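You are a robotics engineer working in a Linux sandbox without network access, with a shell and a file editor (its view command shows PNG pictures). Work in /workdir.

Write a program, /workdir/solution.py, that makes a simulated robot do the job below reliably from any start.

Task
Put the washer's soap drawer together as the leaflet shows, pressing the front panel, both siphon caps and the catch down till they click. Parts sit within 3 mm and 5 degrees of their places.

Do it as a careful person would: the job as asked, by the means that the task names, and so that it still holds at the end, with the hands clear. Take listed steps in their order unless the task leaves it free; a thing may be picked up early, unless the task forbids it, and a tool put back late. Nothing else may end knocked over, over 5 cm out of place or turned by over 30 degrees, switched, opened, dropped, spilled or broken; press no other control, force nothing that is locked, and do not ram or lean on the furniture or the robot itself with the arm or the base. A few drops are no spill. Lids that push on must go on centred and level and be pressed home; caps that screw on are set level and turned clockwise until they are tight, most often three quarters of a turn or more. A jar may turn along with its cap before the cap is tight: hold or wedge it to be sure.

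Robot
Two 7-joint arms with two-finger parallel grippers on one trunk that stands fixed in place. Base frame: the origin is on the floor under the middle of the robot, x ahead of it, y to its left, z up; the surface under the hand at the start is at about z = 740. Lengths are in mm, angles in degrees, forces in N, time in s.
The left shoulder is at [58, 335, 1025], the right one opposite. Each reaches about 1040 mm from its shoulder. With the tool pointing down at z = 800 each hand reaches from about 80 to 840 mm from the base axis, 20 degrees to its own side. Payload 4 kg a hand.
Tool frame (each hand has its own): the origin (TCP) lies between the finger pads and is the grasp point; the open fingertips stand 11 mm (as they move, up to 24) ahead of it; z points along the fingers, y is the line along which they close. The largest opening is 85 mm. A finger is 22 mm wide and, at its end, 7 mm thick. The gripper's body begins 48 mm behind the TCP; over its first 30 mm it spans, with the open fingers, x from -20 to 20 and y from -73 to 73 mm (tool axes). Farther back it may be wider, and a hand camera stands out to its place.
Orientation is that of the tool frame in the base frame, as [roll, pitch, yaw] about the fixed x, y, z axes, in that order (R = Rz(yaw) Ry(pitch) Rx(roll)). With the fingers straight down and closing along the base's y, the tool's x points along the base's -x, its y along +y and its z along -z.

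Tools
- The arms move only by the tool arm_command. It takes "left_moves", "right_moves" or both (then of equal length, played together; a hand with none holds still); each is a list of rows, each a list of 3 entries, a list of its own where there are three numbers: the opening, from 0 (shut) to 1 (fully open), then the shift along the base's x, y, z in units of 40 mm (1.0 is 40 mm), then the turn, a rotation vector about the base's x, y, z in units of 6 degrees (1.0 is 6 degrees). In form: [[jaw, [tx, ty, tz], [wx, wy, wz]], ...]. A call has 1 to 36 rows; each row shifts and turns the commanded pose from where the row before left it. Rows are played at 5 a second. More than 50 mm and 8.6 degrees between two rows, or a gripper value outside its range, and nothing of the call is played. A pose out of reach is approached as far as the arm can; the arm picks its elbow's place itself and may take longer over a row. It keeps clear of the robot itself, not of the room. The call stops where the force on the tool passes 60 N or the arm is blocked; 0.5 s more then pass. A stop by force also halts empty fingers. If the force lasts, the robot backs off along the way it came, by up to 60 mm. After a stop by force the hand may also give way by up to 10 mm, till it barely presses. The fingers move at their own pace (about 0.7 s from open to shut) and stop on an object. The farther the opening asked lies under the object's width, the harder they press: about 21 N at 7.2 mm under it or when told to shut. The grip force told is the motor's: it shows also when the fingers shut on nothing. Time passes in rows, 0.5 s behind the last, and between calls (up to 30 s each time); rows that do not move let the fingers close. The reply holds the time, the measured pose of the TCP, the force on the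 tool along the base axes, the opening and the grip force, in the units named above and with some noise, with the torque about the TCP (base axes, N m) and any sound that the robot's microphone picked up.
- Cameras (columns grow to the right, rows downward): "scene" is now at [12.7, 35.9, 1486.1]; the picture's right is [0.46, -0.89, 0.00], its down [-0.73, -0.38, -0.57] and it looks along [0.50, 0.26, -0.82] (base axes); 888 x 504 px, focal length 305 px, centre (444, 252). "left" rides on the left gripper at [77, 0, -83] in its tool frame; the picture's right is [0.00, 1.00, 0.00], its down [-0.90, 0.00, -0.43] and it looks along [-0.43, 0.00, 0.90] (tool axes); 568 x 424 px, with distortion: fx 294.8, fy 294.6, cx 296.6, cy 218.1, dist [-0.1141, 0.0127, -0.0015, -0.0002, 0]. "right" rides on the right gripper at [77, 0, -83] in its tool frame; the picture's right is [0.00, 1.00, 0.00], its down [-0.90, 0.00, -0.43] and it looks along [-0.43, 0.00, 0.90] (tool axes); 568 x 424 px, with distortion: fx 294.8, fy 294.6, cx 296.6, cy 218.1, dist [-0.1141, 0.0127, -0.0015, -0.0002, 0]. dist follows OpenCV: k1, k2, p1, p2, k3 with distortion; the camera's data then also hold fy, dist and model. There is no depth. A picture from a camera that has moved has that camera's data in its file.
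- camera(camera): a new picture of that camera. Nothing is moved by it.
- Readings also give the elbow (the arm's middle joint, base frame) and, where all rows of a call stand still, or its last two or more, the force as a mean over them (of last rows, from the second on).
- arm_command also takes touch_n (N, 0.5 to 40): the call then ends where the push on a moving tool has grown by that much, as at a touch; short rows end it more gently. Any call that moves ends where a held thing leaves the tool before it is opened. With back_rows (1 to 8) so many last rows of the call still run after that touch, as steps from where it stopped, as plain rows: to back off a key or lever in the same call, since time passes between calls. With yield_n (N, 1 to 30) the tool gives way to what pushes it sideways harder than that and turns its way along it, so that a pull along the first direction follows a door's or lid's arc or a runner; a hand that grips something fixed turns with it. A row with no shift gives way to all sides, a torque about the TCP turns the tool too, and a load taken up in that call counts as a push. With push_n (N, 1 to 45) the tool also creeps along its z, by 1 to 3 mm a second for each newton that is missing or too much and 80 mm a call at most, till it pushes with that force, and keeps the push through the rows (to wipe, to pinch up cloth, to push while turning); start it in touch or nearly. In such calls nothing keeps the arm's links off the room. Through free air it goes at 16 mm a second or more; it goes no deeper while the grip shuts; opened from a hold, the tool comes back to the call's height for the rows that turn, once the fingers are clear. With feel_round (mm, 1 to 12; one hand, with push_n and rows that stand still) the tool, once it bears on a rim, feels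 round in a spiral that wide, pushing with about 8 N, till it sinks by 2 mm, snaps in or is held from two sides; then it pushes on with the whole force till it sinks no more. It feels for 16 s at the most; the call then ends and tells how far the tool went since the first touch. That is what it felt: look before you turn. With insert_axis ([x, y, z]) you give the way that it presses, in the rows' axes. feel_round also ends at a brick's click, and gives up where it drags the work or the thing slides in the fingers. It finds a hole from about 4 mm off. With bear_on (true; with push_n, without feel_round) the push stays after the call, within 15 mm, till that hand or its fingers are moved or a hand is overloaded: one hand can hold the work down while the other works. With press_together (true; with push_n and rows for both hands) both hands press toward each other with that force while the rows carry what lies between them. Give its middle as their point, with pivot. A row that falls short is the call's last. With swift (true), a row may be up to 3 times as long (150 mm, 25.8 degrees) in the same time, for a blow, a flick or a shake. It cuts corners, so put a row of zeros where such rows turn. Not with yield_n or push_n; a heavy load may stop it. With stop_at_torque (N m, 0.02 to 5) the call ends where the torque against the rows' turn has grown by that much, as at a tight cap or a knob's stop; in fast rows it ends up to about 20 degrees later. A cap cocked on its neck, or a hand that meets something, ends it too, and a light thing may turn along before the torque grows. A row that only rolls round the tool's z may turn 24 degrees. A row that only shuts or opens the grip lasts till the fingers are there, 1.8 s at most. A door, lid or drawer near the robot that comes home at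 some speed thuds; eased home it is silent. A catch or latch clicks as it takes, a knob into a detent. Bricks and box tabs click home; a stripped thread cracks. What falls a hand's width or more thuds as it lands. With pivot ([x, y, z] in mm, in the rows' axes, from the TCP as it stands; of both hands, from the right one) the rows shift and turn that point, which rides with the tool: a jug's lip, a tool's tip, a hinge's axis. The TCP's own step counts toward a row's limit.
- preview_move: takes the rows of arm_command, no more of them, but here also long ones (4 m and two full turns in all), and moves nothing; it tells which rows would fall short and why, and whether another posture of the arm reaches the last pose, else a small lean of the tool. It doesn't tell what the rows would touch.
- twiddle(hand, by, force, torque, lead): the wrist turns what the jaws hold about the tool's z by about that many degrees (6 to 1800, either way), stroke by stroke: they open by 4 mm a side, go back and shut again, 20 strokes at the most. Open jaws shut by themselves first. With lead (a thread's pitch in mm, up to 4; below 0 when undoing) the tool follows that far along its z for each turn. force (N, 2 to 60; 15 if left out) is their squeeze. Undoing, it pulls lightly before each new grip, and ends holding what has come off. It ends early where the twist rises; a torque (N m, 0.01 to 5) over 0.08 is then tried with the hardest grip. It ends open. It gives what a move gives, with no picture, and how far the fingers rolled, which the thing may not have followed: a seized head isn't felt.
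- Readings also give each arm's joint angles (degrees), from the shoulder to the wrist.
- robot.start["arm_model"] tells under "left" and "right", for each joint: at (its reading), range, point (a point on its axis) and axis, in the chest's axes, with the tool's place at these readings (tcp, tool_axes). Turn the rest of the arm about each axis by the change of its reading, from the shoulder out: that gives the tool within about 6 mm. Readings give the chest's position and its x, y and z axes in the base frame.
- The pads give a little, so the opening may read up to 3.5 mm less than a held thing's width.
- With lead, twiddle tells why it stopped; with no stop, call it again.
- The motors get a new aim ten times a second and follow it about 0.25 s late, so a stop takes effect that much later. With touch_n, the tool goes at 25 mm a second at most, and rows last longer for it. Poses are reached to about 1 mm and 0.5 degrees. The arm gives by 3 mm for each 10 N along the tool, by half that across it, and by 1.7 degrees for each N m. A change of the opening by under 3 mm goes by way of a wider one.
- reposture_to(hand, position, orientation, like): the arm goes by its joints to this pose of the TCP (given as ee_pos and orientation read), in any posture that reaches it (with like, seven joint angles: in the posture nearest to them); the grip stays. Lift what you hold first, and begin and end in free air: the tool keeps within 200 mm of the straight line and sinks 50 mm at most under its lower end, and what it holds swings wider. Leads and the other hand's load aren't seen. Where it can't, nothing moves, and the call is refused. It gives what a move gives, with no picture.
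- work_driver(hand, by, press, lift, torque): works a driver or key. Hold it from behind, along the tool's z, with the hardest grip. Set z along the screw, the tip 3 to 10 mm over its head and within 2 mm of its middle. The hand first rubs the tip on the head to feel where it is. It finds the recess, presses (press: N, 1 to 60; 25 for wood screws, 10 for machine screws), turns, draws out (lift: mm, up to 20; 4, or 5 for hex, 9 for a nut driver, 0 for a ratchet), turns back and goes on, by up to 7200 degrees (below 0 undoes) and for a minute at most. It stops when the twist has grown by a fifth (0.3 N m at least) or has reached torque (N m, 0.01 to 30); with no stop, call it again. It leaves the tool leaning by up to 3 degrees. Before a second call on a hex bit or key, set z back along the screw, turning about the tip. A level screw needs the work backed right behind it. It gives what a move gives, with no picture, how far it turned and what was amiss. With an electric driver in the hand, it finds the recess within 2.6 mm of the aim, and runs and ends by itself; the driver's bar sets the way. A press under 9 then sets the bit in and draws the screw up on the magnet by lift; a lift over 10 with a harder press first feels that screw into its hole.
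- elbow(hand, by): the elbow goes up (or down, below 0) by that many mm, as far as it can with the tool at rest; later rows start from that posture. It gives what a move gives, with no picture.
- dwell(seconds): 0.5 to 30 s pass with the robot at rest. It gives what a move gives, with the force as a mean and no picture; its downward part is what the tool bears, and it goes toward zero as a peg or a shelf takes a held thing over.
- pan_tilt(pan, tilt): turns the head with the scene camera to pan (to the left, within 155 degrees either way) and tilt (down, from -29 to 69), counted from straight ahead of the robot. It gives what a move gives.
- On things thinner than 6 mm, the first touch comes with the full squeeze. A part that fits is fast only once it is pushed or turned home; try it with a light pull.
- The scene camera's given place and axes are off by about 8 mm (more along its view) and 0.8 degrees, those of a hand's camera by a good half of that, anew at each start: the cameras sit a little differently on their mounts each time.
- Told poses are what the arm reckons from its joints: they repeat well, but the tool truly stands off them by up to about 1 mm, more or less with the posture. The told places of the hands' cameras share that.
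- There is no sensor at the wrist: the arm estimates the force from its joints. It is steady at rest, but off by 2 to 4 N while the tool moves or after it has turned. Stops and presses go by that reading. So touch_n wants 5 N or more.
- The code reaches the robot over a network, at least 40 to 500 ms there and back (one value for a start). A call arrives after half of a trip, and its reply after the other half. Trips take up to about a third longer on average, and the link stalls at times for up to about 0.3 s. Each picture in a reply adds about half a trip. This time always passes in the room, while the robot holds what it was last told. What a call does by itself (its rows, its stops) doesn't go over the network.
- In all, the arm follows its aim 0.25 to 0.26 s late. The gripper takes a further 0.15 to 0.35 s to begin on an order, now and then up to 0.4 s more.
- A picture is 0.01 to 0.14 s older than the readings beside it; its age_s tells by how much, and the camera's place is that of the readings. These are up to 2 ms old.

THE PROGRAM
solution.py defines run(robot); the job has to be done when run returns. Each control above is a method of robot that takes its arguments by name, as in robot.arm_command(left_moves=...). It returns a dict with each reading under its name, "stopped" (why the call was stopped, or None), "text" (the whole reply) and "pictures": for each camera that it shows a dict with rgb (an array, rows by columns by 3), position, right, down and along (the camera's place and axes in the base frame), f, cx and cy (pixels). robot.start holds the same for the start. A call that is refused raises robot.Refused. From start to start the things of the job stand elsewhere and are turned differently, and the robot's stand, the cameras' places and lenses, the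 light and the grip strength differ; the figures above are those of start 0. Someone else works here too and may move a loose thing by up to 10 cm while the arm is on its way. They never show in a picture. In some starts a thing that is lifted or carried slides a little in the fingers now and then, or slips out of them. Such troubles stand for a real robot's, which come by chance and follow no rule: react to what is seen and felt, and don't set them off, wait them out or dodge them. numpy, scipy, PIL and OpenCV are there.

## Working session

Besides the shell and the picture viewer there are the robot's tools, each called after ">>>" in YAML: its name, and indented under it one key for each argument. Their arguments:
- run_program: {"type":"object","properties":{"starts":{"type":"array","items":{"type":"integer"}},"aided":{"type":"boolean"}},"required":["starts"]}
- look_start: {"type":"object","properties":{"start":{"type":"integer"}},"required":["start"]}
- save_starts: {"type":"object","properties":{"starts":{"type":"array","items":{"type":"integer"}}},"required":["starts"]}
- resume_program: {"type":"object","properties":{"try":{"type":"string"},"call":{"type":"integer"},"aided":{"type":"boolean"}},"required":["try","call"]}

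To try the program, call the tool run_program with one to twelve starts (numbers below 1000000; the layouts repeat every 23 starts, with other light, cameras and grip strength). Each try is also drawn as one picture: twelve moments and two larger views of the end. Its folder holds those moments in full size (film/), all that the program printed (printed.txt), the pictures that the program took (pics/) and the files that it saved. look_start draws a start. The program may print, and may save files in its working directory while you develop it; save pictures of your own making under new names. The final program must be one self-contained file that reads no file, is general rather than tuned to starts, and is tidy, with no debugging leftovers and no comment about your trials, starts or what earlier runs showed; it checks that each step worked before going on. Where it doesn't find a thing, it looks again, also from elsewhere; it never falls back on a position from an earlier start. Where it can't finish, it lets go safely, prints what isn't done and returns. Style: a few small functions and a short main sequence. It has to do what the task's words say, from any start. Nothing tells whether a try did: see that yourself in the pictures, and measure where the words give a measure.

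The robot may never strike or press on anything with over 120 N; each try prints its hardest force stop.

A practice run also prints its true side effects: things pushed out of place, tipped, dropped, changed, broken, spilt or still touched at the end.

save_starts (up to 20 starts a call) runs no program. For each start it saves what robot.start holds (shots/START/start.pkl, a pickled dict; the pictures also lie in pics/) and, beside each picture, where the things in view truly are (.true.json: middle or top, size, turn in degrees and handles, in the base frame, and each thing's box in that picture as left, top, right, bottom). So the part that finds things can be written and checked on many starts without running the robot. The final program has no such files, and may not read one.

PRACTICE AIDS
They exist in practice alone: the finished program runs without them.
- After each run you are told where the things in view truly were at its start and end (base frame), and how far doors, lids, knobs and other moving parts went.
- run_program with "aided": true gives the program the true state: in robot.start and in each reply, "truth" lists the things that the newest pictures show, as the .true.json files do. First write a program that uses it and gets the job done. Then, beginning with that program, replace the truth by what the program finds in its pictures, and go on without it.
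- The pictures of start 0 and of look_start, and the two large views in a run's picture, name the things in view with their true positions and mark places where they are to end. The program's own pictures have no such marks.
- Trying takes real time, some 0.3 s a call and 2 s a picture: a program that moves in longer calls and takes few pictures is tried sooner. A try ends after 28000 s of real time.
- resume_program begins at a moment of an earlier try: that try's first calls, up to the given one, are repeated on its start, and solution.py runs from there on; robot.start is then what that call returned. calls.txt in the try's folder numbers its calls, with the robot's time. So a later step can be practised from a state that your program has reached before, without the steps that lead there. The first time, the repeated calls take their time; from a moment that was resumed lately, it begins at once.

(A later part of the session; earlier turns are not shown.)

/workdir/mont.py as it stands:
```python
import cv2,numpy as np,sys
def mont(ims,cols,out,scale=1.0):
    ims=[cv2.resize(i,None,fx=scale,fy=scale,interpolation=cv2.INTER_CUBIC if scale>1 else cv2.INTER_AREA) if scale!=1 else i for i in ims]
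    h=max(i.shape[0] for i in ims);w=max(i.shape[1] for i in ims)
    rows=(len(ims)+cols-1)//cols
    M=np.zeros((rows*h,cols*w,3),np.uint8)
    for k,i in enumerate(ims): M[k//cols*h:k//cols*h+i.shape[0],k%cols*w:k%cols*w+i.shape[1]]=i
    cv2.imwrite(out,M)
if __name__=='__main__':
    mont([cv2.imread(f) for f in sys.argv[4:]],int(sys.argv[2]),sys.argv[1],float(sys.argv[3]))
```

View /workdir/v/a.png

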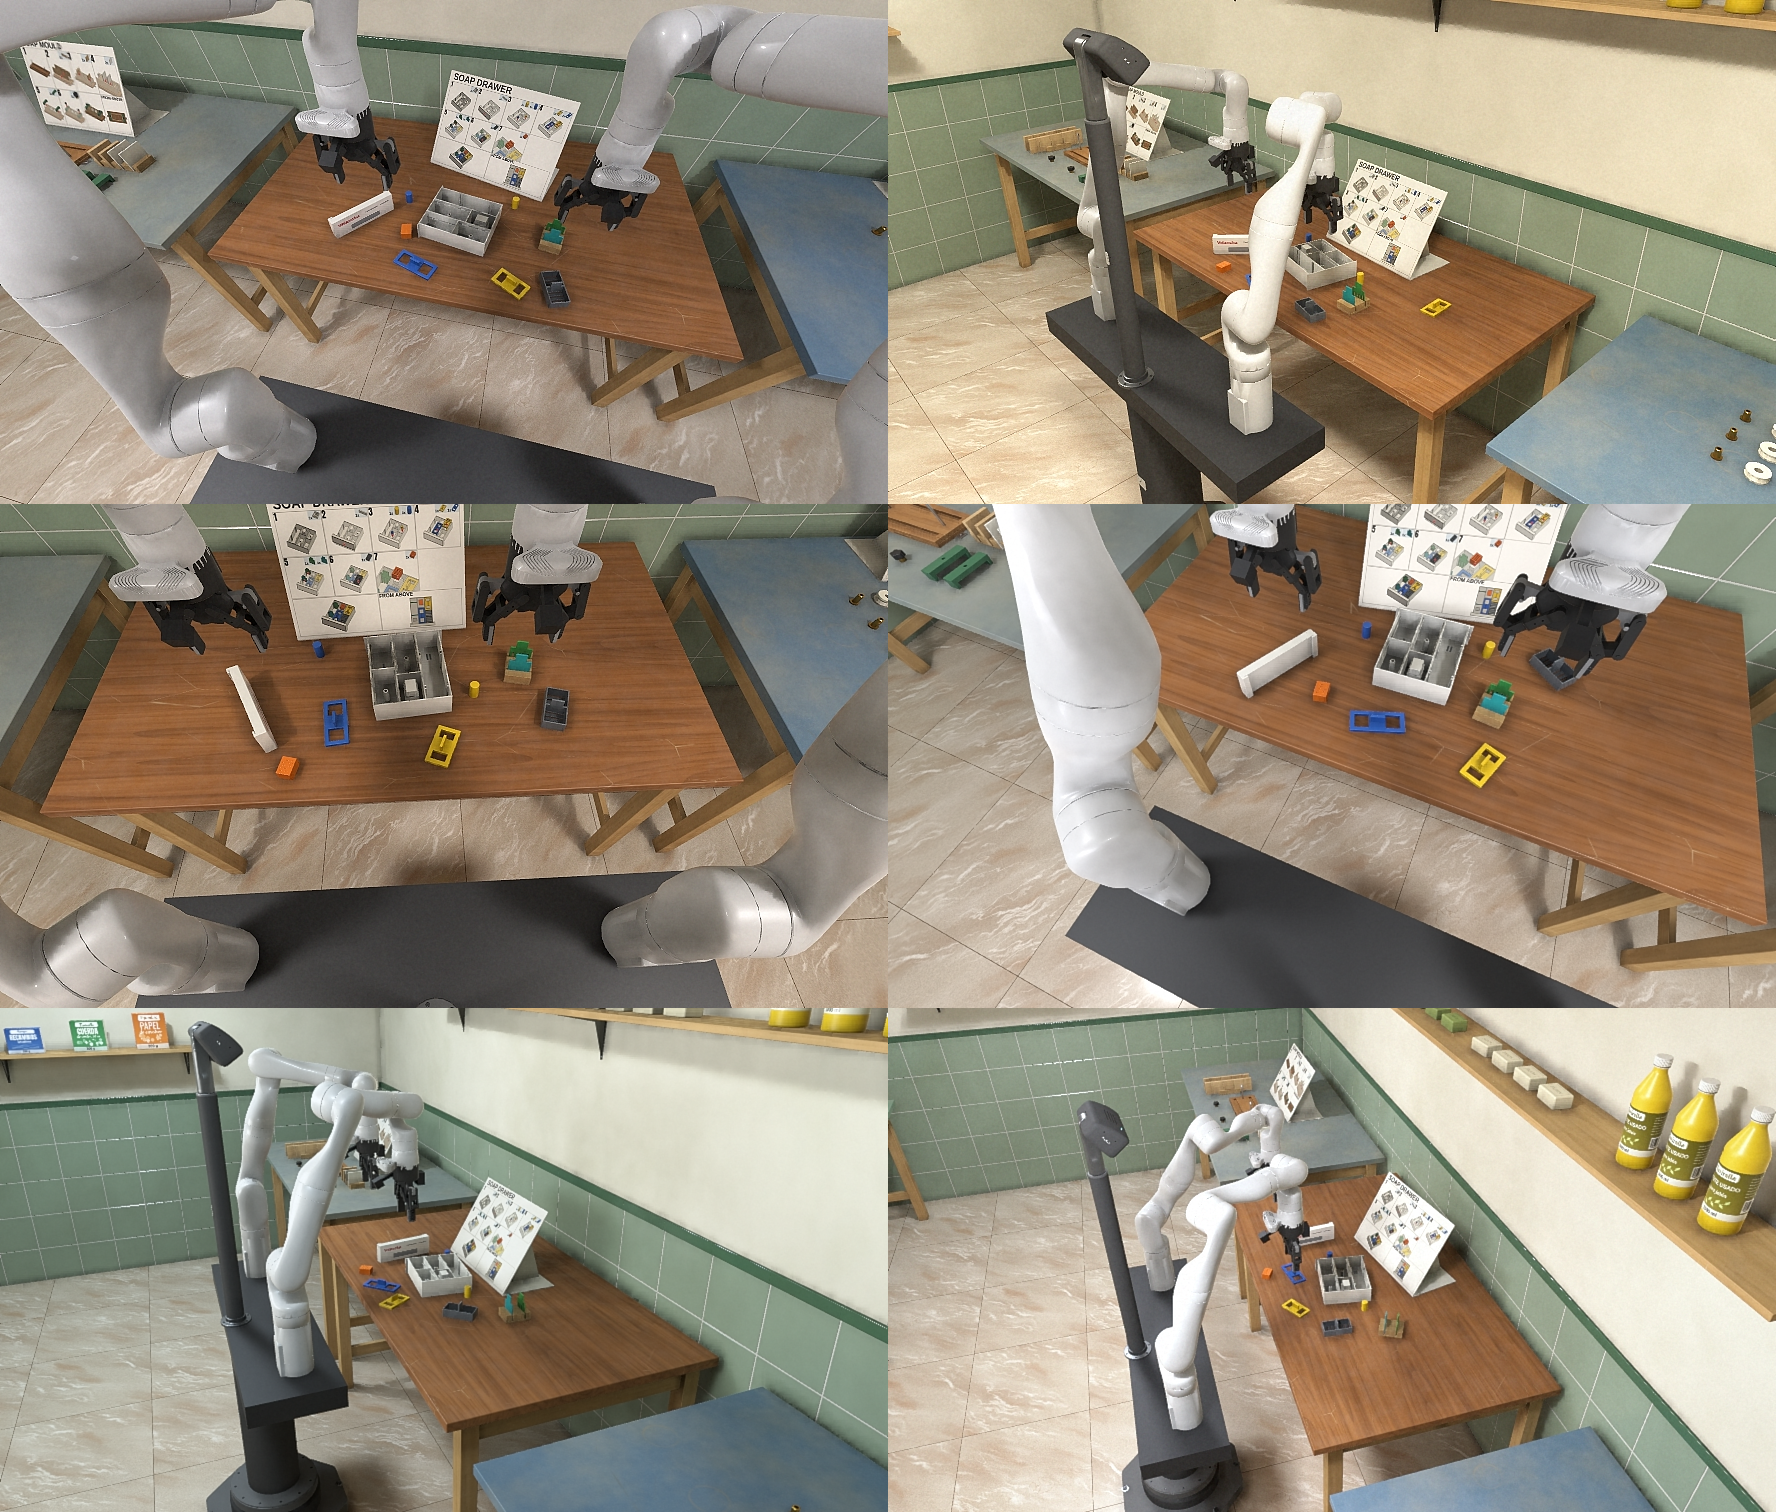

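View /workdir/v/b.png

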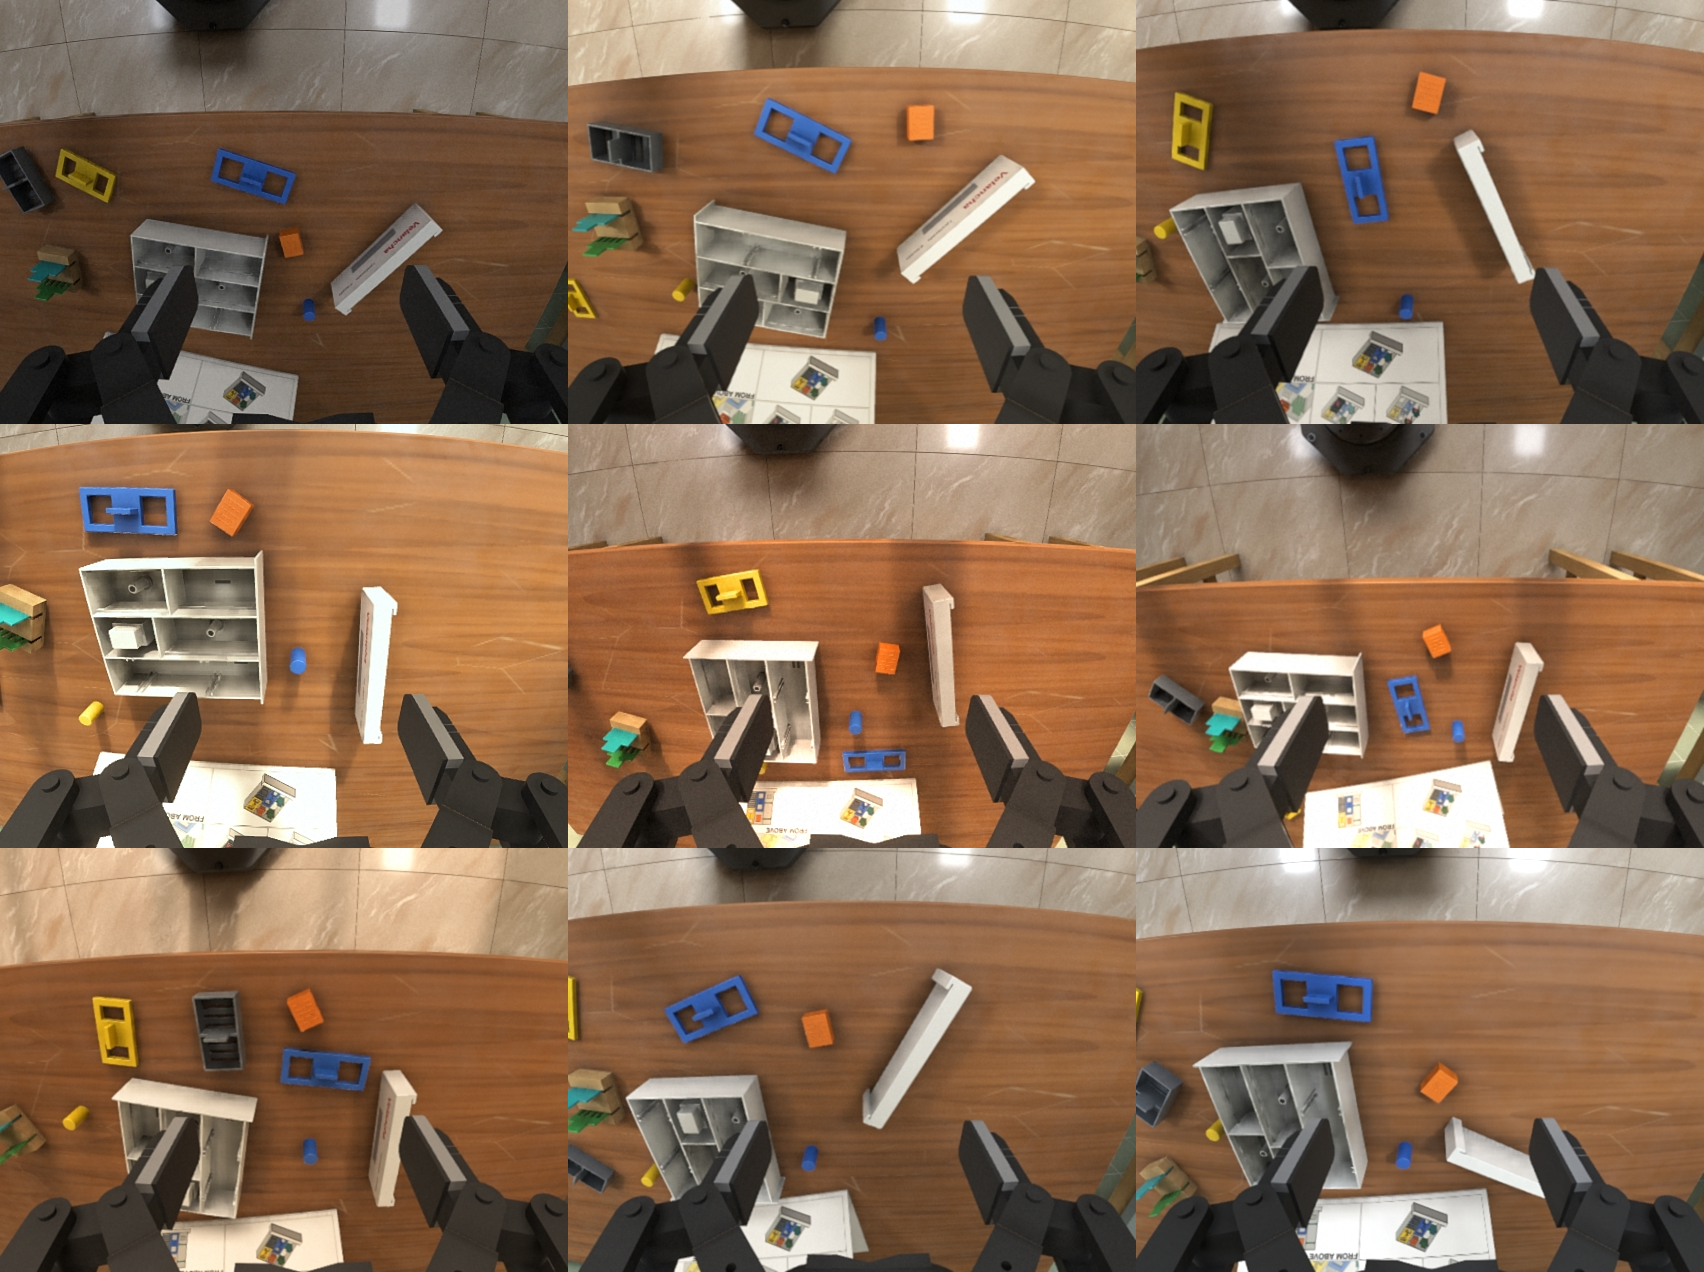

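```bash
cd /workdir; cat > lib0.py <<'E'
import numpy as np, cv2, pickle
from scipy.spatial.transform import Rotation as Rot

def Rz(d): return Rot.from_euler('z',d,degrees=True).as_matrix()
def Ry(d): return Rot.from_euler('y',d,degrees=True).as_matrix()
def Rx(d): return Rot.from_euler('x',d,degrees=True).as_matrix()
DOWN=np.diag([-1.,1,-1])
CAM_P=np.array([77.,0,-83]); CAM_A=np.array([-0.4309,0,0.9024])
class Arm:
    def __init__(s,robot,name,st):
        s.r=robot; s.n=name; s.st=st; s.jaw=1.0
    @property
    def p(s): return np.array(s.st['r'][s.n+'_ee_pos'])
    @property
    def R(s): return Rot.from_euler('xyz',s.st['r'][s.n+'_orientation'],degrees=True).as_matrix()
    def rows(s,p,R,step=45,jaw=None):
        d=np.array(p)-s.p; w=Rot.from_matrix(R@s.R.T).as_rotvec(degrees=True)
        n=int(max(1,np.ceil(np.linalg.norm(d)/step),np.ceil(np.linalg.norm(w)/8)))
        return [[s.jaw,list(d/n/40),list(w/n/6)]]*n
    def go(s,p,R=None,step=45,**k):
        R=s.R if R is None else R
        rows=s.rows(p,R,step)
        for i in range(0,len(rows),36):
            r=s.r.arm_command(**{s.n+'_moves':rows[i:i+36]},**k); s.st['r']=r
            if r['stopped']: print('stopped',r['stopped']); break
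        return r
    def grip(s,j):
        s.jaw=j
        r=s.r.arm_command(**{s.n+'_moves':[[j,[0,0,0],[0,0,0]]]}); s.st['r']=r; return r
    def look(s):
        r=s.r.camera(camera=s.n); return r['pictures'][s.n]
E
cat > solution.py <<'E'
exec(open('/workdir/lib0.py').read())
def run(robot):
    st={'r':robot.start}
    L=Arm(robot,'left',st); R=Arm(robot,'right',st)
    r=R.go([430,-350,1060])
    print(r['text']); print(r.keys(), r['pictures'].keys())
    for p in ([720,150,1000],[780,200,980],[780,100,980]):
        r=L.go(p,Ry(-30)@DOWN)
        print(r['text'])
        L.look()
E
python3 - <<'E'
import json,numpy as np
c=json.load(open('start0/pics/000_scene.json'))
for uv in [(492,190),(625,218),(508,92),(648,110)]:
    d=np.array(c['along'])+(uv[0]-444)/c['f']*np.array(c['right'])+(uv[1]-252)/c['f']*np.array(c['down'])
    for z in (740,950):
        t=(z-c['position'][2])/d[2]; print(uv,np.array(c['position'])+t*d)
E
```

```text
(492, 190) [773.678634   245.81182037 740.        ]
(492, 190) [559.49083995 186.72928146 950.        ]
(625, 218) [ 853.69308694 -182.2915105   740.        ]
(625, 218) [ 616.98413606 -120.87854012  950.        ]
(508, 92) [1403.64365439  425.94258828  740.        ]
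(508, 92) [1012.14363104  316.15979302  950.        ]
(648, 110) [1546.00937611 -169.61271768  740.        ]
(648, 110) [1114.43858267 -111.7683661   950.        ]
```

```bash
cd /workdir; cat > e1.py <<'E'
def run(robot):
    st={'r':robot.start}
    L=Arm(robot,'left',st); R=Arm(robot,'right',st)
    r=R.go([430,-350,1060])
    print(r['text']); print(r.keys(), r['pictures'].keys())
    for p in ([720,60,1000],[780,140,970],[800,-20,970],[770,140,900],[780,-20,900]):
        r=L.go(p,Ry(-30)@DOWN)
        print(r['text'])
        L.look()
E
cat lib0.py e1.py > solution.py
```

```text
(no output)
```

>>> run_program:
  starts: [0]
  aided: true

```text
start 0: the program ran to its end; ended at 14 s after 11 calls; force stops 0; side effects: none; picture: runs/003_start0/film.png
truly, at the start (base frame, mm): soap drawer body middle [590.0, 91.0, 771.0], turned -82.0 degrees; blue grille middle [578.0, 496.0, 753.0], turned 147.0 degrees; yellow grille middle [602.0, -108.0, 753.0], turned 173.0 degrees; tablet sieve middle [459.0, -129.0, 762.0], turned 157.0 degrees; liquid gate middle [688.0, -98.0, 781.0], turned -59.0 degrees; powder comb middle [722.0, -77.0, 781.0], turned -59.0 degrees; blue siphon cap middle [639.0, 253.0, 758.0], turned -55.0 degrees; yellow siphon cap middle [782.0, 30.0, 758.0], turned -157.0 degrees; release catch middle [502.0, 239.0, 751.0], turned -86.0 degrees; drawer front panel middle [644.0, 320.0, 773.0], turned -174.0 degrees; small pine holder middle [705.0, -88.0, 753.0], turned 31.0 degrees
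truly, at the end (base frame, mm): soap drawer body middle [590.0, 91.0, 771.0], turned -82.0 degrees; yellow grille middle [602.0, -108.0, 753.0], turned 173.0 degrees; tablet sieve middle [459.0, -129.0, 762.0], turned 157.0 degrees; liquid gate middle [688.0, -98.0, 781.0], turned -59.0 degrees; powder comb middle [722.0, -77.0, 781.0], turned -59.0 degrees; blue siphon cap middle [639.0, 253.0, 758.0], turned -55.0 degrees; yellow siphon cap middle [782.0, 30.0, 758.0], turned -157.0 degrees; release catch middle [502.0, 239.0, 751.0], turned -86.0 degrees; drawer front panel middle [644.0, 320.0, 773.0], turned -174.0 degrees; small pine holder middle [705.0, -88.0, 753.0], turned 31.0 degrees; leaflet middle [962.0, 72.0, 873.0], turned -78.0 degrees
, 0.1, 1024.7]
chest axes: [[1.0, 0.0, 0.0], [0.0, 1.0, 0.0], [0.0, 0.0, 1.0]]
head pan, tilt: [27.5, 55.5]
t: 7.9
left_ee_pos: [800.4, -19.7, 969.7]
left_orientation: [179.9, 30.1, 180.0]
left_contact_force: [1.2, -1.7, -1.0]
left_moment: [0.36, 0.01, 0.03]
left_gripper_width: 85.1
left_gripper_force: 0.1
left_joint angles: [24.8, 63.2, -30.8, 26.9, 46.7, 69.9, 138.7]
left_elbow: [402.0, 178.1, 1216.9]
right_ee_pos: [429.8, -350.4, 1060.2]
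right_orientation: [180.0, 0.1, -179.8]
right_contact_force: [-0.2, -0.3, -2.0]
right_moment: [0.15, -0.1, -0.1]
right_gripper_width: 85.1
right_gripper_force: 0.2
right_joint angles: [-34.9, 11.9, -38.7, 93.3, 7.6, 77.4, 175.3]
right_elbow: [124.0, -382.9, 1436.9]
left joints allow a turn about the tool's z of: [40.0, -320.0]
chest position: [-0.1, 0.1, 1024.7]
chest axes: [[1.0, -0.0001, 0.0], [0.0001, 1.0, 0.0], [0.0, 0.0, 1.0]]
head pan, tilt: [27.5, 55.5]
t: 10.6
left_ee_pos: [769.7, 138.2, 899.4]
left_orientation: [-179.9, 30.0, -179.9]
left_contact_force: [0.2, 0.1, -0.3]
left_moment: [0.0, 0.07, 0.0]
left_gripper_width: 85.1
left_gripper_force: 0.0
left_joint angles: [4.0, 51.1, -31.3, 69.4, 51.1, 44.1, 129.2]
left_elbow: [385.1, 313.9, 1291.9]
right_ee_pos: [429.7, -350.5, 1060.1]
right_orientation: [180.0, 0.0, -179.9]
right_contact_force: [0.0, -0.7, -2.1]
right_moment: [0.22, 0.01, -0.21]
right_gripper_width: 85.1
right_gripper_force: 0.0
right_joint angles: [-34.9, 11.9, -38.7, 93.4, 7.6, 77.4, 175.3]
right_elbow: [124.0, -382.9, 1436.9]
left joints allow a turn about the tool's z of: [50.0, -360.0]
chest position: [-0.1, 0.1, 1024.7]
chest axes: [[1.0, 0.0, 0.0], [0.0, 1.0, 0.0], [0.0, 0.0, 1.0]]
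head pan, tilt: [27.5, 55.5]
t: 13.3
left_ee_pos: [780.2, -17.4, 901.6]
left_orientation: [-179.9, 30.0, -179.9]
left_contact_force: [0.7, -1.9, -1.2]
left_moment: [0.32, 0.0, 0.08]
left_gripper_width: 85.1
left_gripper_force: 0.1
left_joint angles: [22.1, 61.4, -29.6, 44.7, 49.8, 57.9, 128.2]
left_elbow: [403.1, 197.1, 1228.9]
right_ee_pos: [429.7, -350.3, 1060.1]
right_orientation: [180.0, 0.0, -179.8]
right_contact_force: [1.0, -0.6, -0.8]
right_moment: [0.15, 0.2, -0.07]
right_gripper_width: 85.1
right_gripper_force: 0.0
right_joint angles: [-34.9, 11.9, -38.7, 93.4, 7.6, 77.4, 175.2]
right_elbow: [124.0, -382.9, 1436.9]
left joints allow a turn about the tool's z of: [50.0, -330.0]
chest position: [-0.1, 0.1, 1024.7]
chest axes: [[1.0, 0.0, 0.0], [0.0, 1.0, 0.0], [0.0, 0.0, 1.0]]
head pan, tilt: [27.5, 55.5]
```

```bash
cd /workdir; ls -R runs/003_start0; head -40 runs/003_start0/printed.txt; cat runs/003_start0/calls.txt
```

```text
runs/003_start0:
calls.txt
film
film.png
pics
printed.txt
solution.py

runs/003_start0/film:
00_0s.png
01_0s.png
02_6s.png
03_6s.png
04_6s.png
05_6s.png
06_11s.png
07_11s.png
08_11s.png
09_11s.png
10_14s.png
11_14s.png

runs/003_start0/pics:
000_left.json
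000_left.png
000_right.json
000_right.png
000_scene.json
000_scene.png
003_left.json
003_left.png
006_left.json
006_left.png
008_left.json
008_left.png
011_left.json
011_left.png
013_left.json
013_left.png
t: 1.7
left_ee_pos: [520.9, 267.1, 1003.4]
left_orientation: [-180.0, 0.0, 180.0]
left_contact_force: [0.9, 0.9, 0.9]
left_moment: [-0.16, 0.13, -0.01]
left_gripper_width: 85.1
left_gripper_force: 0.1
left_joint angles: [-21.3, 30.6, -47.1, 83.7, 22.7, 75.5, 152.6]
left_elbow: [252.8, 413.0, 1389.0]
right_ee_pos: [429.6, -350.6, 1059.9]
right_orientation: [179.8, 0.1, -179.8]
right_contact_force: [0.3, 1.2, -0.4]
right_moment: [-0.17, 0.07, -0.05]
right_gripper_width: 85.1
right_gripper_force: 0.0
right_joint angles: [-35.2, 11.9, -38.7, 93.4, 7.4, 77.3, 175.6]
right_elbow: [124.0, -382.9, 1436.9]
right joints allow a turn about the tool's z of: [360.0, 0.0]
chest position: [-0.1, 0.1, 1024.7]
chest axes: [[1.0, -0.0001, 0.0], [0.0001, 1.0, 0.0], [0.0, 0.0, 1.0]]
head pan, tilt: [27.5, 55.5]
dict_keys(['stopped', 'text', 't', 'left_ee_pos', 'left_orientation', 'left_contact_force', 'left_moment', 'left_gripper_width', 'left_gripper_force', 'left_joint angles', 'left_elbow', 'right_ee_pos', 'right_orientation', 'right_contact_force', 'right_moment', 'right_gripper_width', 'right_gripper_force', 'right_joint angles', 'right_elbow', "right joints allow a turn about the tool's z of", 'chest position', 'chest axes', 'head pan, tilt', 'truth', 'pictures']) dict_keys([])
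t: 3.9
left_ee_pos: [719.5, 59.8, 999.9]
left_orientation: [-179.8, 29.8, -179.7]
left_contact_force: [0.3, -1.7, -0.1]
left_moment: [0.2, -0.01, 0.1]
left_gripper_width: 85.1
left_gripper_force: 0.0
left_joint angles: [12.3, 44.0, -33.8, 64.1, 46.8, 57.7, 127.7]
left_elbow: [343.9, 275.0, 1330.2]
right_ee_pos: [429.8, -350.2, 1060.0]
right_orientation: [180.0, 0.0, -179.8]
right_contact_force: [-0.7, -0.7, -1.4]
right_moment: [0.2, -0.06, -0.18]
right_gripper_width: 85.1
right_gripper_force: 0.0
right_joint angles: [-34.9, 11.9, -38.8, 93.4, 7.6, 77.3, 175.2]
right_elbow: [124.0, -382.9, 1436.9]
left joints allow a turn about the tool's z of: [50.0, -360.0]
1 1.7 s arm_command
2 3.9 s arm_command
3 4.1 s camera
4 5.5 s arm_command
5 5.8 s camera
6 7.9 s arm_command
7 8.1 s camera
8 10.6 s arm_command
9 10.9 s camera
10 13.3 s arm_command
11 13.5 s camera
```

```bash
cd /workdir; python3 - <<'E'
import cv2,glob
from mont import mont
f=sorted(glob.glob('runs/003_start0/pics/*_left.png'))[1:]
mont([cv2.rotate(cv2.imread(x),cv2.ROTATE_180) for x in f],3,'v/a.png',1.2)
E
```

```text
(no output)
```

View /workdir/v/a.png

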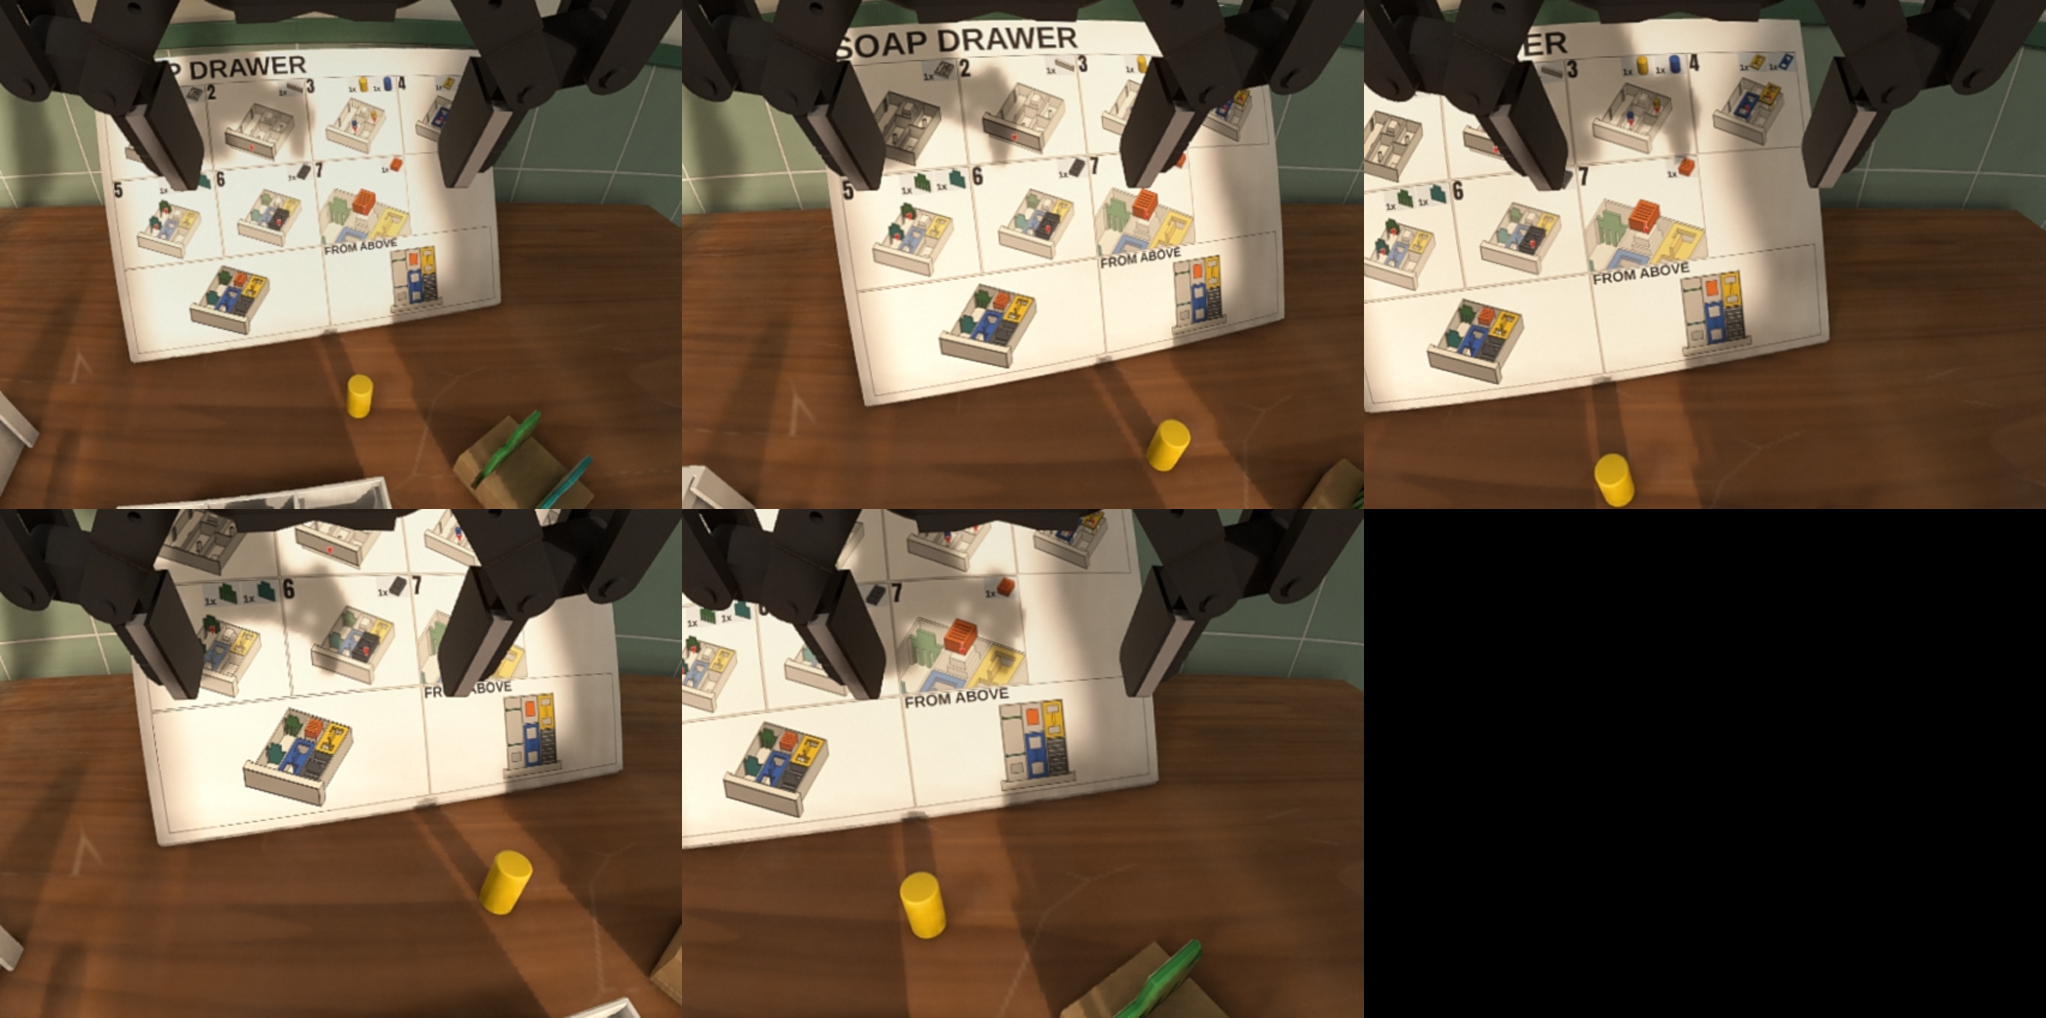

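View /workdir/runs/003_start0/film.png

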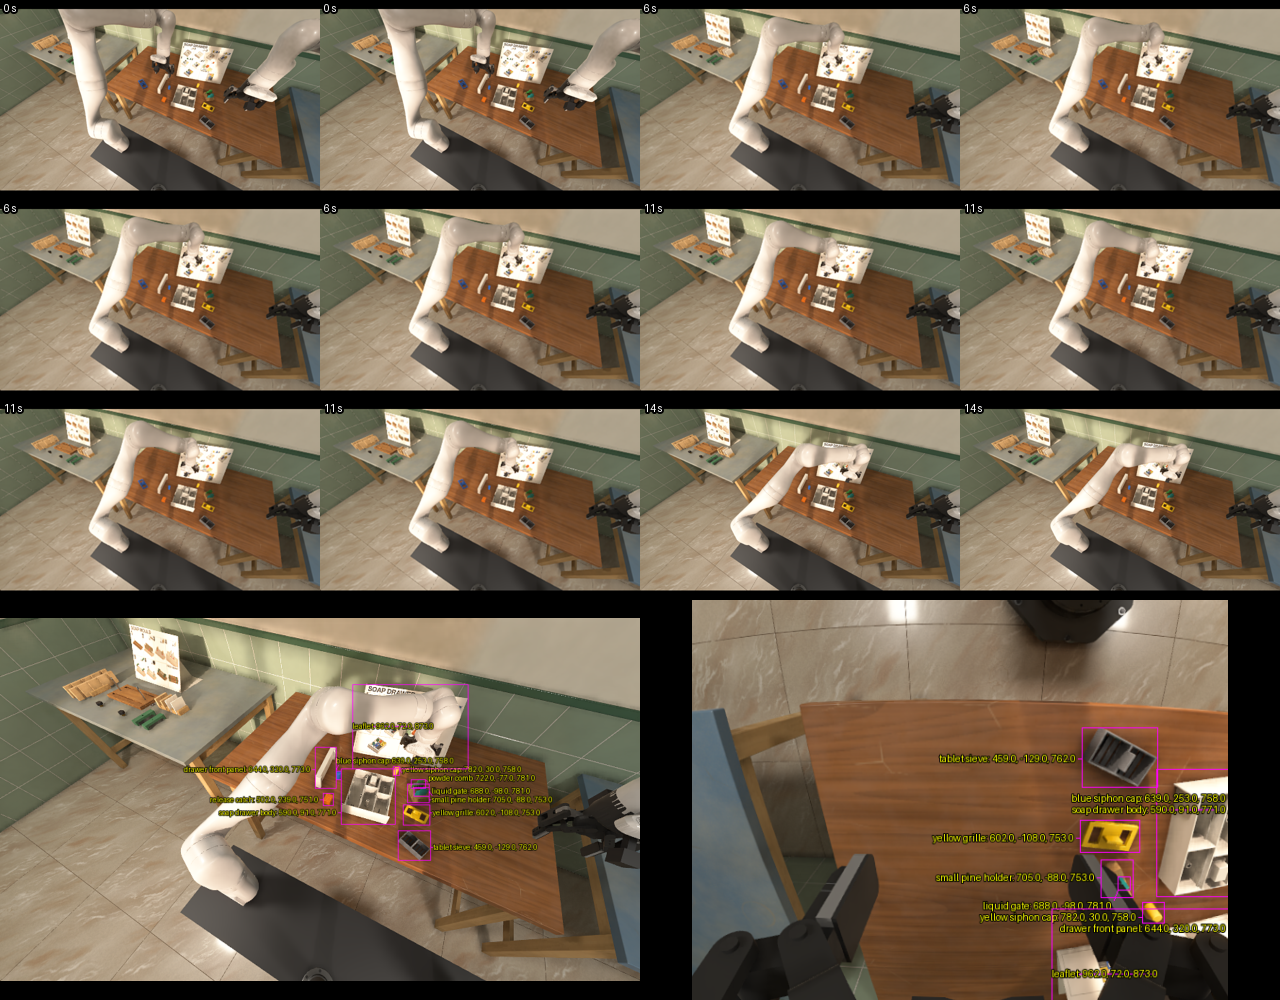

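```bash
cd /workdir; cat > e1.py <<'E'
def run(robot):
    st={'r':robot.start}
    L=Arm(robot,'left',st); R=Arm(robot,'right',st)
    r=R.go([430,-350,1060])
    L.go([720,60,1000],Ry(-30)@DOWN)
    r=robot.camera(camera='left')
    print(r['truth'])
    c=np.array([962,72,873.]); t=np.radians(27)
    ex=np.array([.208,-.978,0]); h=np.array([.978,.208,0])
    up=h*np.sin(t)+np.array([0,0,1])*np.cos(t); n=-h*np.cos(t)+np.array([0,0,1])*np.sin(t)
    Rt=Rz(12)@Ry(-37)@DOWN
    for u,v in [(-145,75),(-50,75),(50,75),(145,75),(50,-10),(-50,-10),(-145,-10),(-100,-95),(100,-95)]:
        cam=c+u*ex+(v+10)*up+150*n
        r=L.go(cam-Rt@CAM_P,Rt,touch_n=10)
        print(cam-Rt@CAM_P,L.p)
        L.look()
E
cat lib0.py e1.py > solution.py
```

```text
(no output)
```

>>> run_program:
  starts: [0]
  aided: true

```text
start 0: the program ran to its end; ended at 39 s after 21 calls; force stops 0; side effects: none; picture: runs/004_start0/film.png
truly, at the start (base frame, mm): soap drawer body middle [590.0, 91.0, 771.0], turned -82.0 degrees; blue grille middle [578.0, 496.0, 753.0], turned 147.0 degrees; yellow grille middle [602.0, -108.0, 753.0], turned 173.0 degrees; tablet sieve middle [459.0, -129.0, 762.0], turned 157.0 degrees; liquid gate middle [688.0, -98.0, 781.0], turned -59.0 degrees; powder comb middle [722.0, -77.0, 781.0], turned -59.0 degrees; blue siphon cap middle [639.0, 253.0, 758.0], turned -55.0 degrees; yellow siphon cap middle [782.0, 30.0, 758.0], turned -157.0 degrees; release catch middle [502.0, 239.0, 751.0], turned -86.0 degrees; drawer front panel middle [644.0, 320.0, 773.0], turned -174.0 degrees; small pine holder middle [705.0, -88.0, 753.0], turned 31.0 degrees
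truly, at the end (base frame, mm): soap drawer body middle [590.0, 91.0, 771.0], turned -82.0 degrees; blue grille middle [578.0, 496.0, 753.0], turned 147.0 degrees; yellow grille middle [602.0, -108.0, 753.0], turned 173.0 degrees; tablet sieve middle [459.0, -129.0, 762.0], turned 157.0 degrees; liquid gate middle [688.0, -98.0, 781.0], turned -59.0 degrees; powder comb middle [722.0, -77.0, 781.0], turned -59.0 degrees; blue siphon cap middle [639.0, 253.0, 758.0], turned -55.0 degrees; yellow siphon cap middle [782.0, 30.0, 758.0], turned -157.0 degrees; release catch middle [502.0, 239.0, 751.0], turned -86.0 degrees; drawer front panel middle [644.0, 320.0, 773.0], turned -174.0 degrees; leaflet middle [962.0, 72.0, 873.0], turned -78.0 degrees; small pine holder middle [705.0, -88.0, 753.0], turned 31.0 degrees
[{'name': 'soap drawer body', 'centre': [590.0, 91.0, 771.0], 'size': [184.0, 200.0, 62.0], 'yaw': -82.0, 'tilt': 0, 'foot_top_z': [740.0, 802.0]}, {'name': 'blue grille', 'centre': [578.0, 496.0, 753.0], 'size': [51.0, 117.0, 26.0], 'yaw': 147.0, 'tilt': 0, 'foot_top_z': [740.0, 766.0]}, {'name': 'yellow grille', 'centre': [602.0, -108.0, 753.0], 'size': [51.0, 93.0, 26.0], 'yaw': 173.0, 'tilt': 0, 'foot_top_z': [740.0, 766.0]}, {'name': 'tablet sieve', 'centre': [459.0, -129.0, 762.0], 'size': [51.0, 96.0, 44.0], 'yaw': 157.0, 'tilt': 0, 'foot_top_z': [740.0, 784.0]}, {'name': 'liquid gate', 'centre': [688.0, -98.0, 781.0], 'size': [51.0, 4.0, 70.0], 'yaw': -59.0, 'tilt': 0, 'foot_top_z': [746.0, 816.0]}, {'name': 'powder comb', 'centre': [722.0, -77.0, 781.0], 'size': [51.0, 4.0, 70.0], 'yaw': -59.0, 'tilt': 0, 'foot_top_z': [746.0, 816.0]}, {'name': 'blue siphon cap', 'centre': [639.0, 253.0, 758.0], 'size': [21.0, 21.0, 36.0], 'yaw': -55.0, 'tilt': 0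, 'foot_top_z': [740.0, 776.0]}, {'name': 'yellow siphon cap', 'centre': [782.0, 30.0, 758.0], 'size': [21.0, 21.0, 36.0], 'yaw': -157.0, 'tilt': 0, 'foot_top_z': [740.0, 776.0]}, {'name': 'release catch', 'centre': [502.0, 239.0, 751.0], 'size': [30.0, 40.0, 22.0], 'yaw': -86.0, 'tilt': 0, 'foot_top_z': [740.0, 762.0]}, {'name': 'drawer front panel', 'centre': [644.0, 320.0, 773.0], 'size': [200.0, 26.0, 66.0], 'yaw': -174.0, 'tilt': 0, 'foot_top_z': [740.0, 806.0]}, {'name': 'small pine holder', 'centre': [705.0, -88.0, 753.0], 'size': [80.0, 60.0, 26.0], 'yaw': 31.0, 'tilt': 0, 'foot_top_z': [740.0, 766.0]}, {'name': 'leaflet', 'centre': [962.0, 72.0, 873.0], 'size': [420.0, 193.0, 265.0], 'yaw': -78.0, 'tilt': 0, 'foot_top_z': [740.0, 1005.0]}]
[947.879801   217.2079877  996.88713897] [923.8 201.3 996.9]
[967.639801   124.2979877  996.88713897] [924.3 198.7 996.6]
[988.439801    26.4979877  996.88713897] [924.6 194.4 995.5]
[1008.199801    -66.4120123   996.88713897] [925.2 190.4 995.3]
[950.69957076  18.47143567 921.15158441] [925.3 173.2 988.1]
[929.89957076 116.27143567 921.15158441] [925.4 145.5 954.1]
[910.13957076 209.18143567 921.15158441] [909.8 209.3 921. ]
[881.75934052 157.14488363 845.41602985] [882.1 156.7 845.3]
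[923.35934052 -38.45511637 845.41602985] [902.6  50.7 844.2]
```

```bash
cd /workdir; grep -l leaflet shots/*/pics/*.true.json | head -30 | xargs -I{} python3 -c "
import json
print('{}',[t for t in json.load(open('{}'))['things'] if t['name']=='leaflet'])"; cat > e1.py <<'E'
def run(robot):
    st={'r':robot.start}
    L=Arm(robot,'left',st); R=Arm(robot,'right',st)
    r=R.go([430,-450,1060])
    L.go([700,0,1000],Ry(-30)@DOWN)
    r=robot.camera(camera='left')
    lf=[t for t in r['truth'] if t['name']=='leaflet'][0]
    c=np.array(lf['centre']); t=np.radians(27); a=lf['yaw']+90
    ex=Rz(a)@[0,-1,0]; h=Rz(a)@[1,0,0]
    up=h*np.sin(t)+np.array([0,0,1])*np.cos(t); n=-h*np.cos(t)+np.array([0,0,1])*np.sin(t)
    for A,uv in ((L,[(-150,75),(-50,75),(-50,-10),(-150,-10),(-100,-95)]),(R,[(150,75),(50,75),(50,-10),(100,-95)])):
      Rt=Rz(a)@Ry(-50)@DOWN
      for u,v in uv:
        cam=c+u*ex+(v-5)*up+135*n
        r=A.go(cam-Rt@CAM_P,Rt,step=25)
        print(cam-Rt@CAM_P,A.p)
        A.look()
      A.go([600,350 if A is L else -350,1050],DOWN)
      if A is L: R.go([700,-100,1000],Rt)
E
cat lib0.py e1.py > solution.py
```

```text
(no output)
```

>>> run_program:
  starts: [14]
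  aided: true

```text
start 14: the program ran to its end; ended at 30 s after 24 calls; force stops 0; side effects: none; picture: runs/005_start14/film.png
truly, at the start (base frame, mm): soap drawer body middle [587.0, -27.0, 771.0], turned -178.0 degrees; blue grille middle [406.0, -1.0, 753.0], turned 58.0 degrees; yellow grille middle [551.0, -227.0, 753.0], turned -49.0 degrees; tablet sieve middle [517.0, -400.0, 762.0], turned 170.0 degrees; liquid gate middle [652.0, -317.0, 781.0], turned -116.0 degrees; powder comb middle [687.0, -335.0, 781.0], turned -116.0 degrees; blue siphon cap middle [597.0, 108.0, 758.0], turned -26.0 degrees; yellow siphon cap middle [643.0, -236.0, 758.0], turned 106.0 degrees; release catch middle [442.0, 115.0, 751.0], turned -107.0 degrees; drawer front panel middle [570.0, 258.0, 773.0], turned -161.0 degrees; small pine holder middle [670.0, -326.0, 753.0], turned -26.0 degrees
truly, at the end (base frame, mm): soap drawer body middle [587.0, -27.0, 771.0], turned -178.0 degrees; blue grille middle [406.0, -1.0, 753.0], turned 58.0 degrees; yellow grille middle [551.0, -227.0, 753.0], turned -49.0 degrees; tablet sieve middle [517.0, -400.0, 762.0], turned 170.0 degrees; liquid gate middle [652.0, -317.0, 781.0], turned -116.0 degrees; powder comb middle [687.0, -335.0, 781.0], turned -116.0 degrees; blue siphon cap middle [597.0, 108.0, 758.0], turned -26.0 degrees; yellow siphon cap middle [643.0, -236.0, 758.0], turned 106.0 degrees; release catch middle [442.0, 115.0, 751.0], turned -107.0 degrees; drawer front panel middle [570.0, 258.0, 773.0], turned -161.0 degrees; small pine holder middle [670.0, -326.0, 753.0], turned -26.0 degrees; leaflet middle [852.0, -72.0, 873.0], turned -86.0 degrees
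[ 866.04646711   79.34850938 1002.29322467] [ 866.8   79.7 1001.5]
[ 873.02211448  -20.40789565 1002.29322467] [ 871.9  -20.5 1002.9]
[834.52692334 -23.09974164 926.55767012] [834.9 -22.9 926.4]
[827.55127596  76.65666338 926.55767012] [827.4  76.7 926.1]
[792.54390851  24.08661488 850.82211556] [793.1  24.2 851.3]
[ 886.97340923 -219.9207057  1002.29322467] [ 887.8 -220.7 1001.3]
[ 879.99776186 -120.16430068 1002.29322467] [ 878.7 -119.8 1002.7]
[ 841.50257071 -122.85614667  926.55767012] [ 841.7 -123.5  926.3]
[ 806.49520326 -175.42619517  850.82211556] [ 806.6 -175.3  851. ]
```

```bash
cd /workdir; python3 - <<'E'
import cv2,glob
from mont import mont
f=sorted(glob.glob('runs/005_start14/pics/*.png'))[4:]
print(f)
ims=[cv2.rotate(cv2.imread(x),cv2.ROTATE_180)[70:390,110:430] for x in f]
mont(ims,3,'v/a.png',2)
E
```

```text
['runs/005_start14/pics/006_left.png', 'runs/005_start14/pics/008_left.png', 'runs/005_start14/pics/010_left.png', 'runs/005_start14/pics/013_left.png', 'runs/005_start14/pics/015_left.png', 'runs/005_start14/pics/020_right.png', 'runs/005_start14/pics/022_right.png', 'runs/005_start14/pics/025_right.png', 'runs/005_start14/pics/027_right.png']
```

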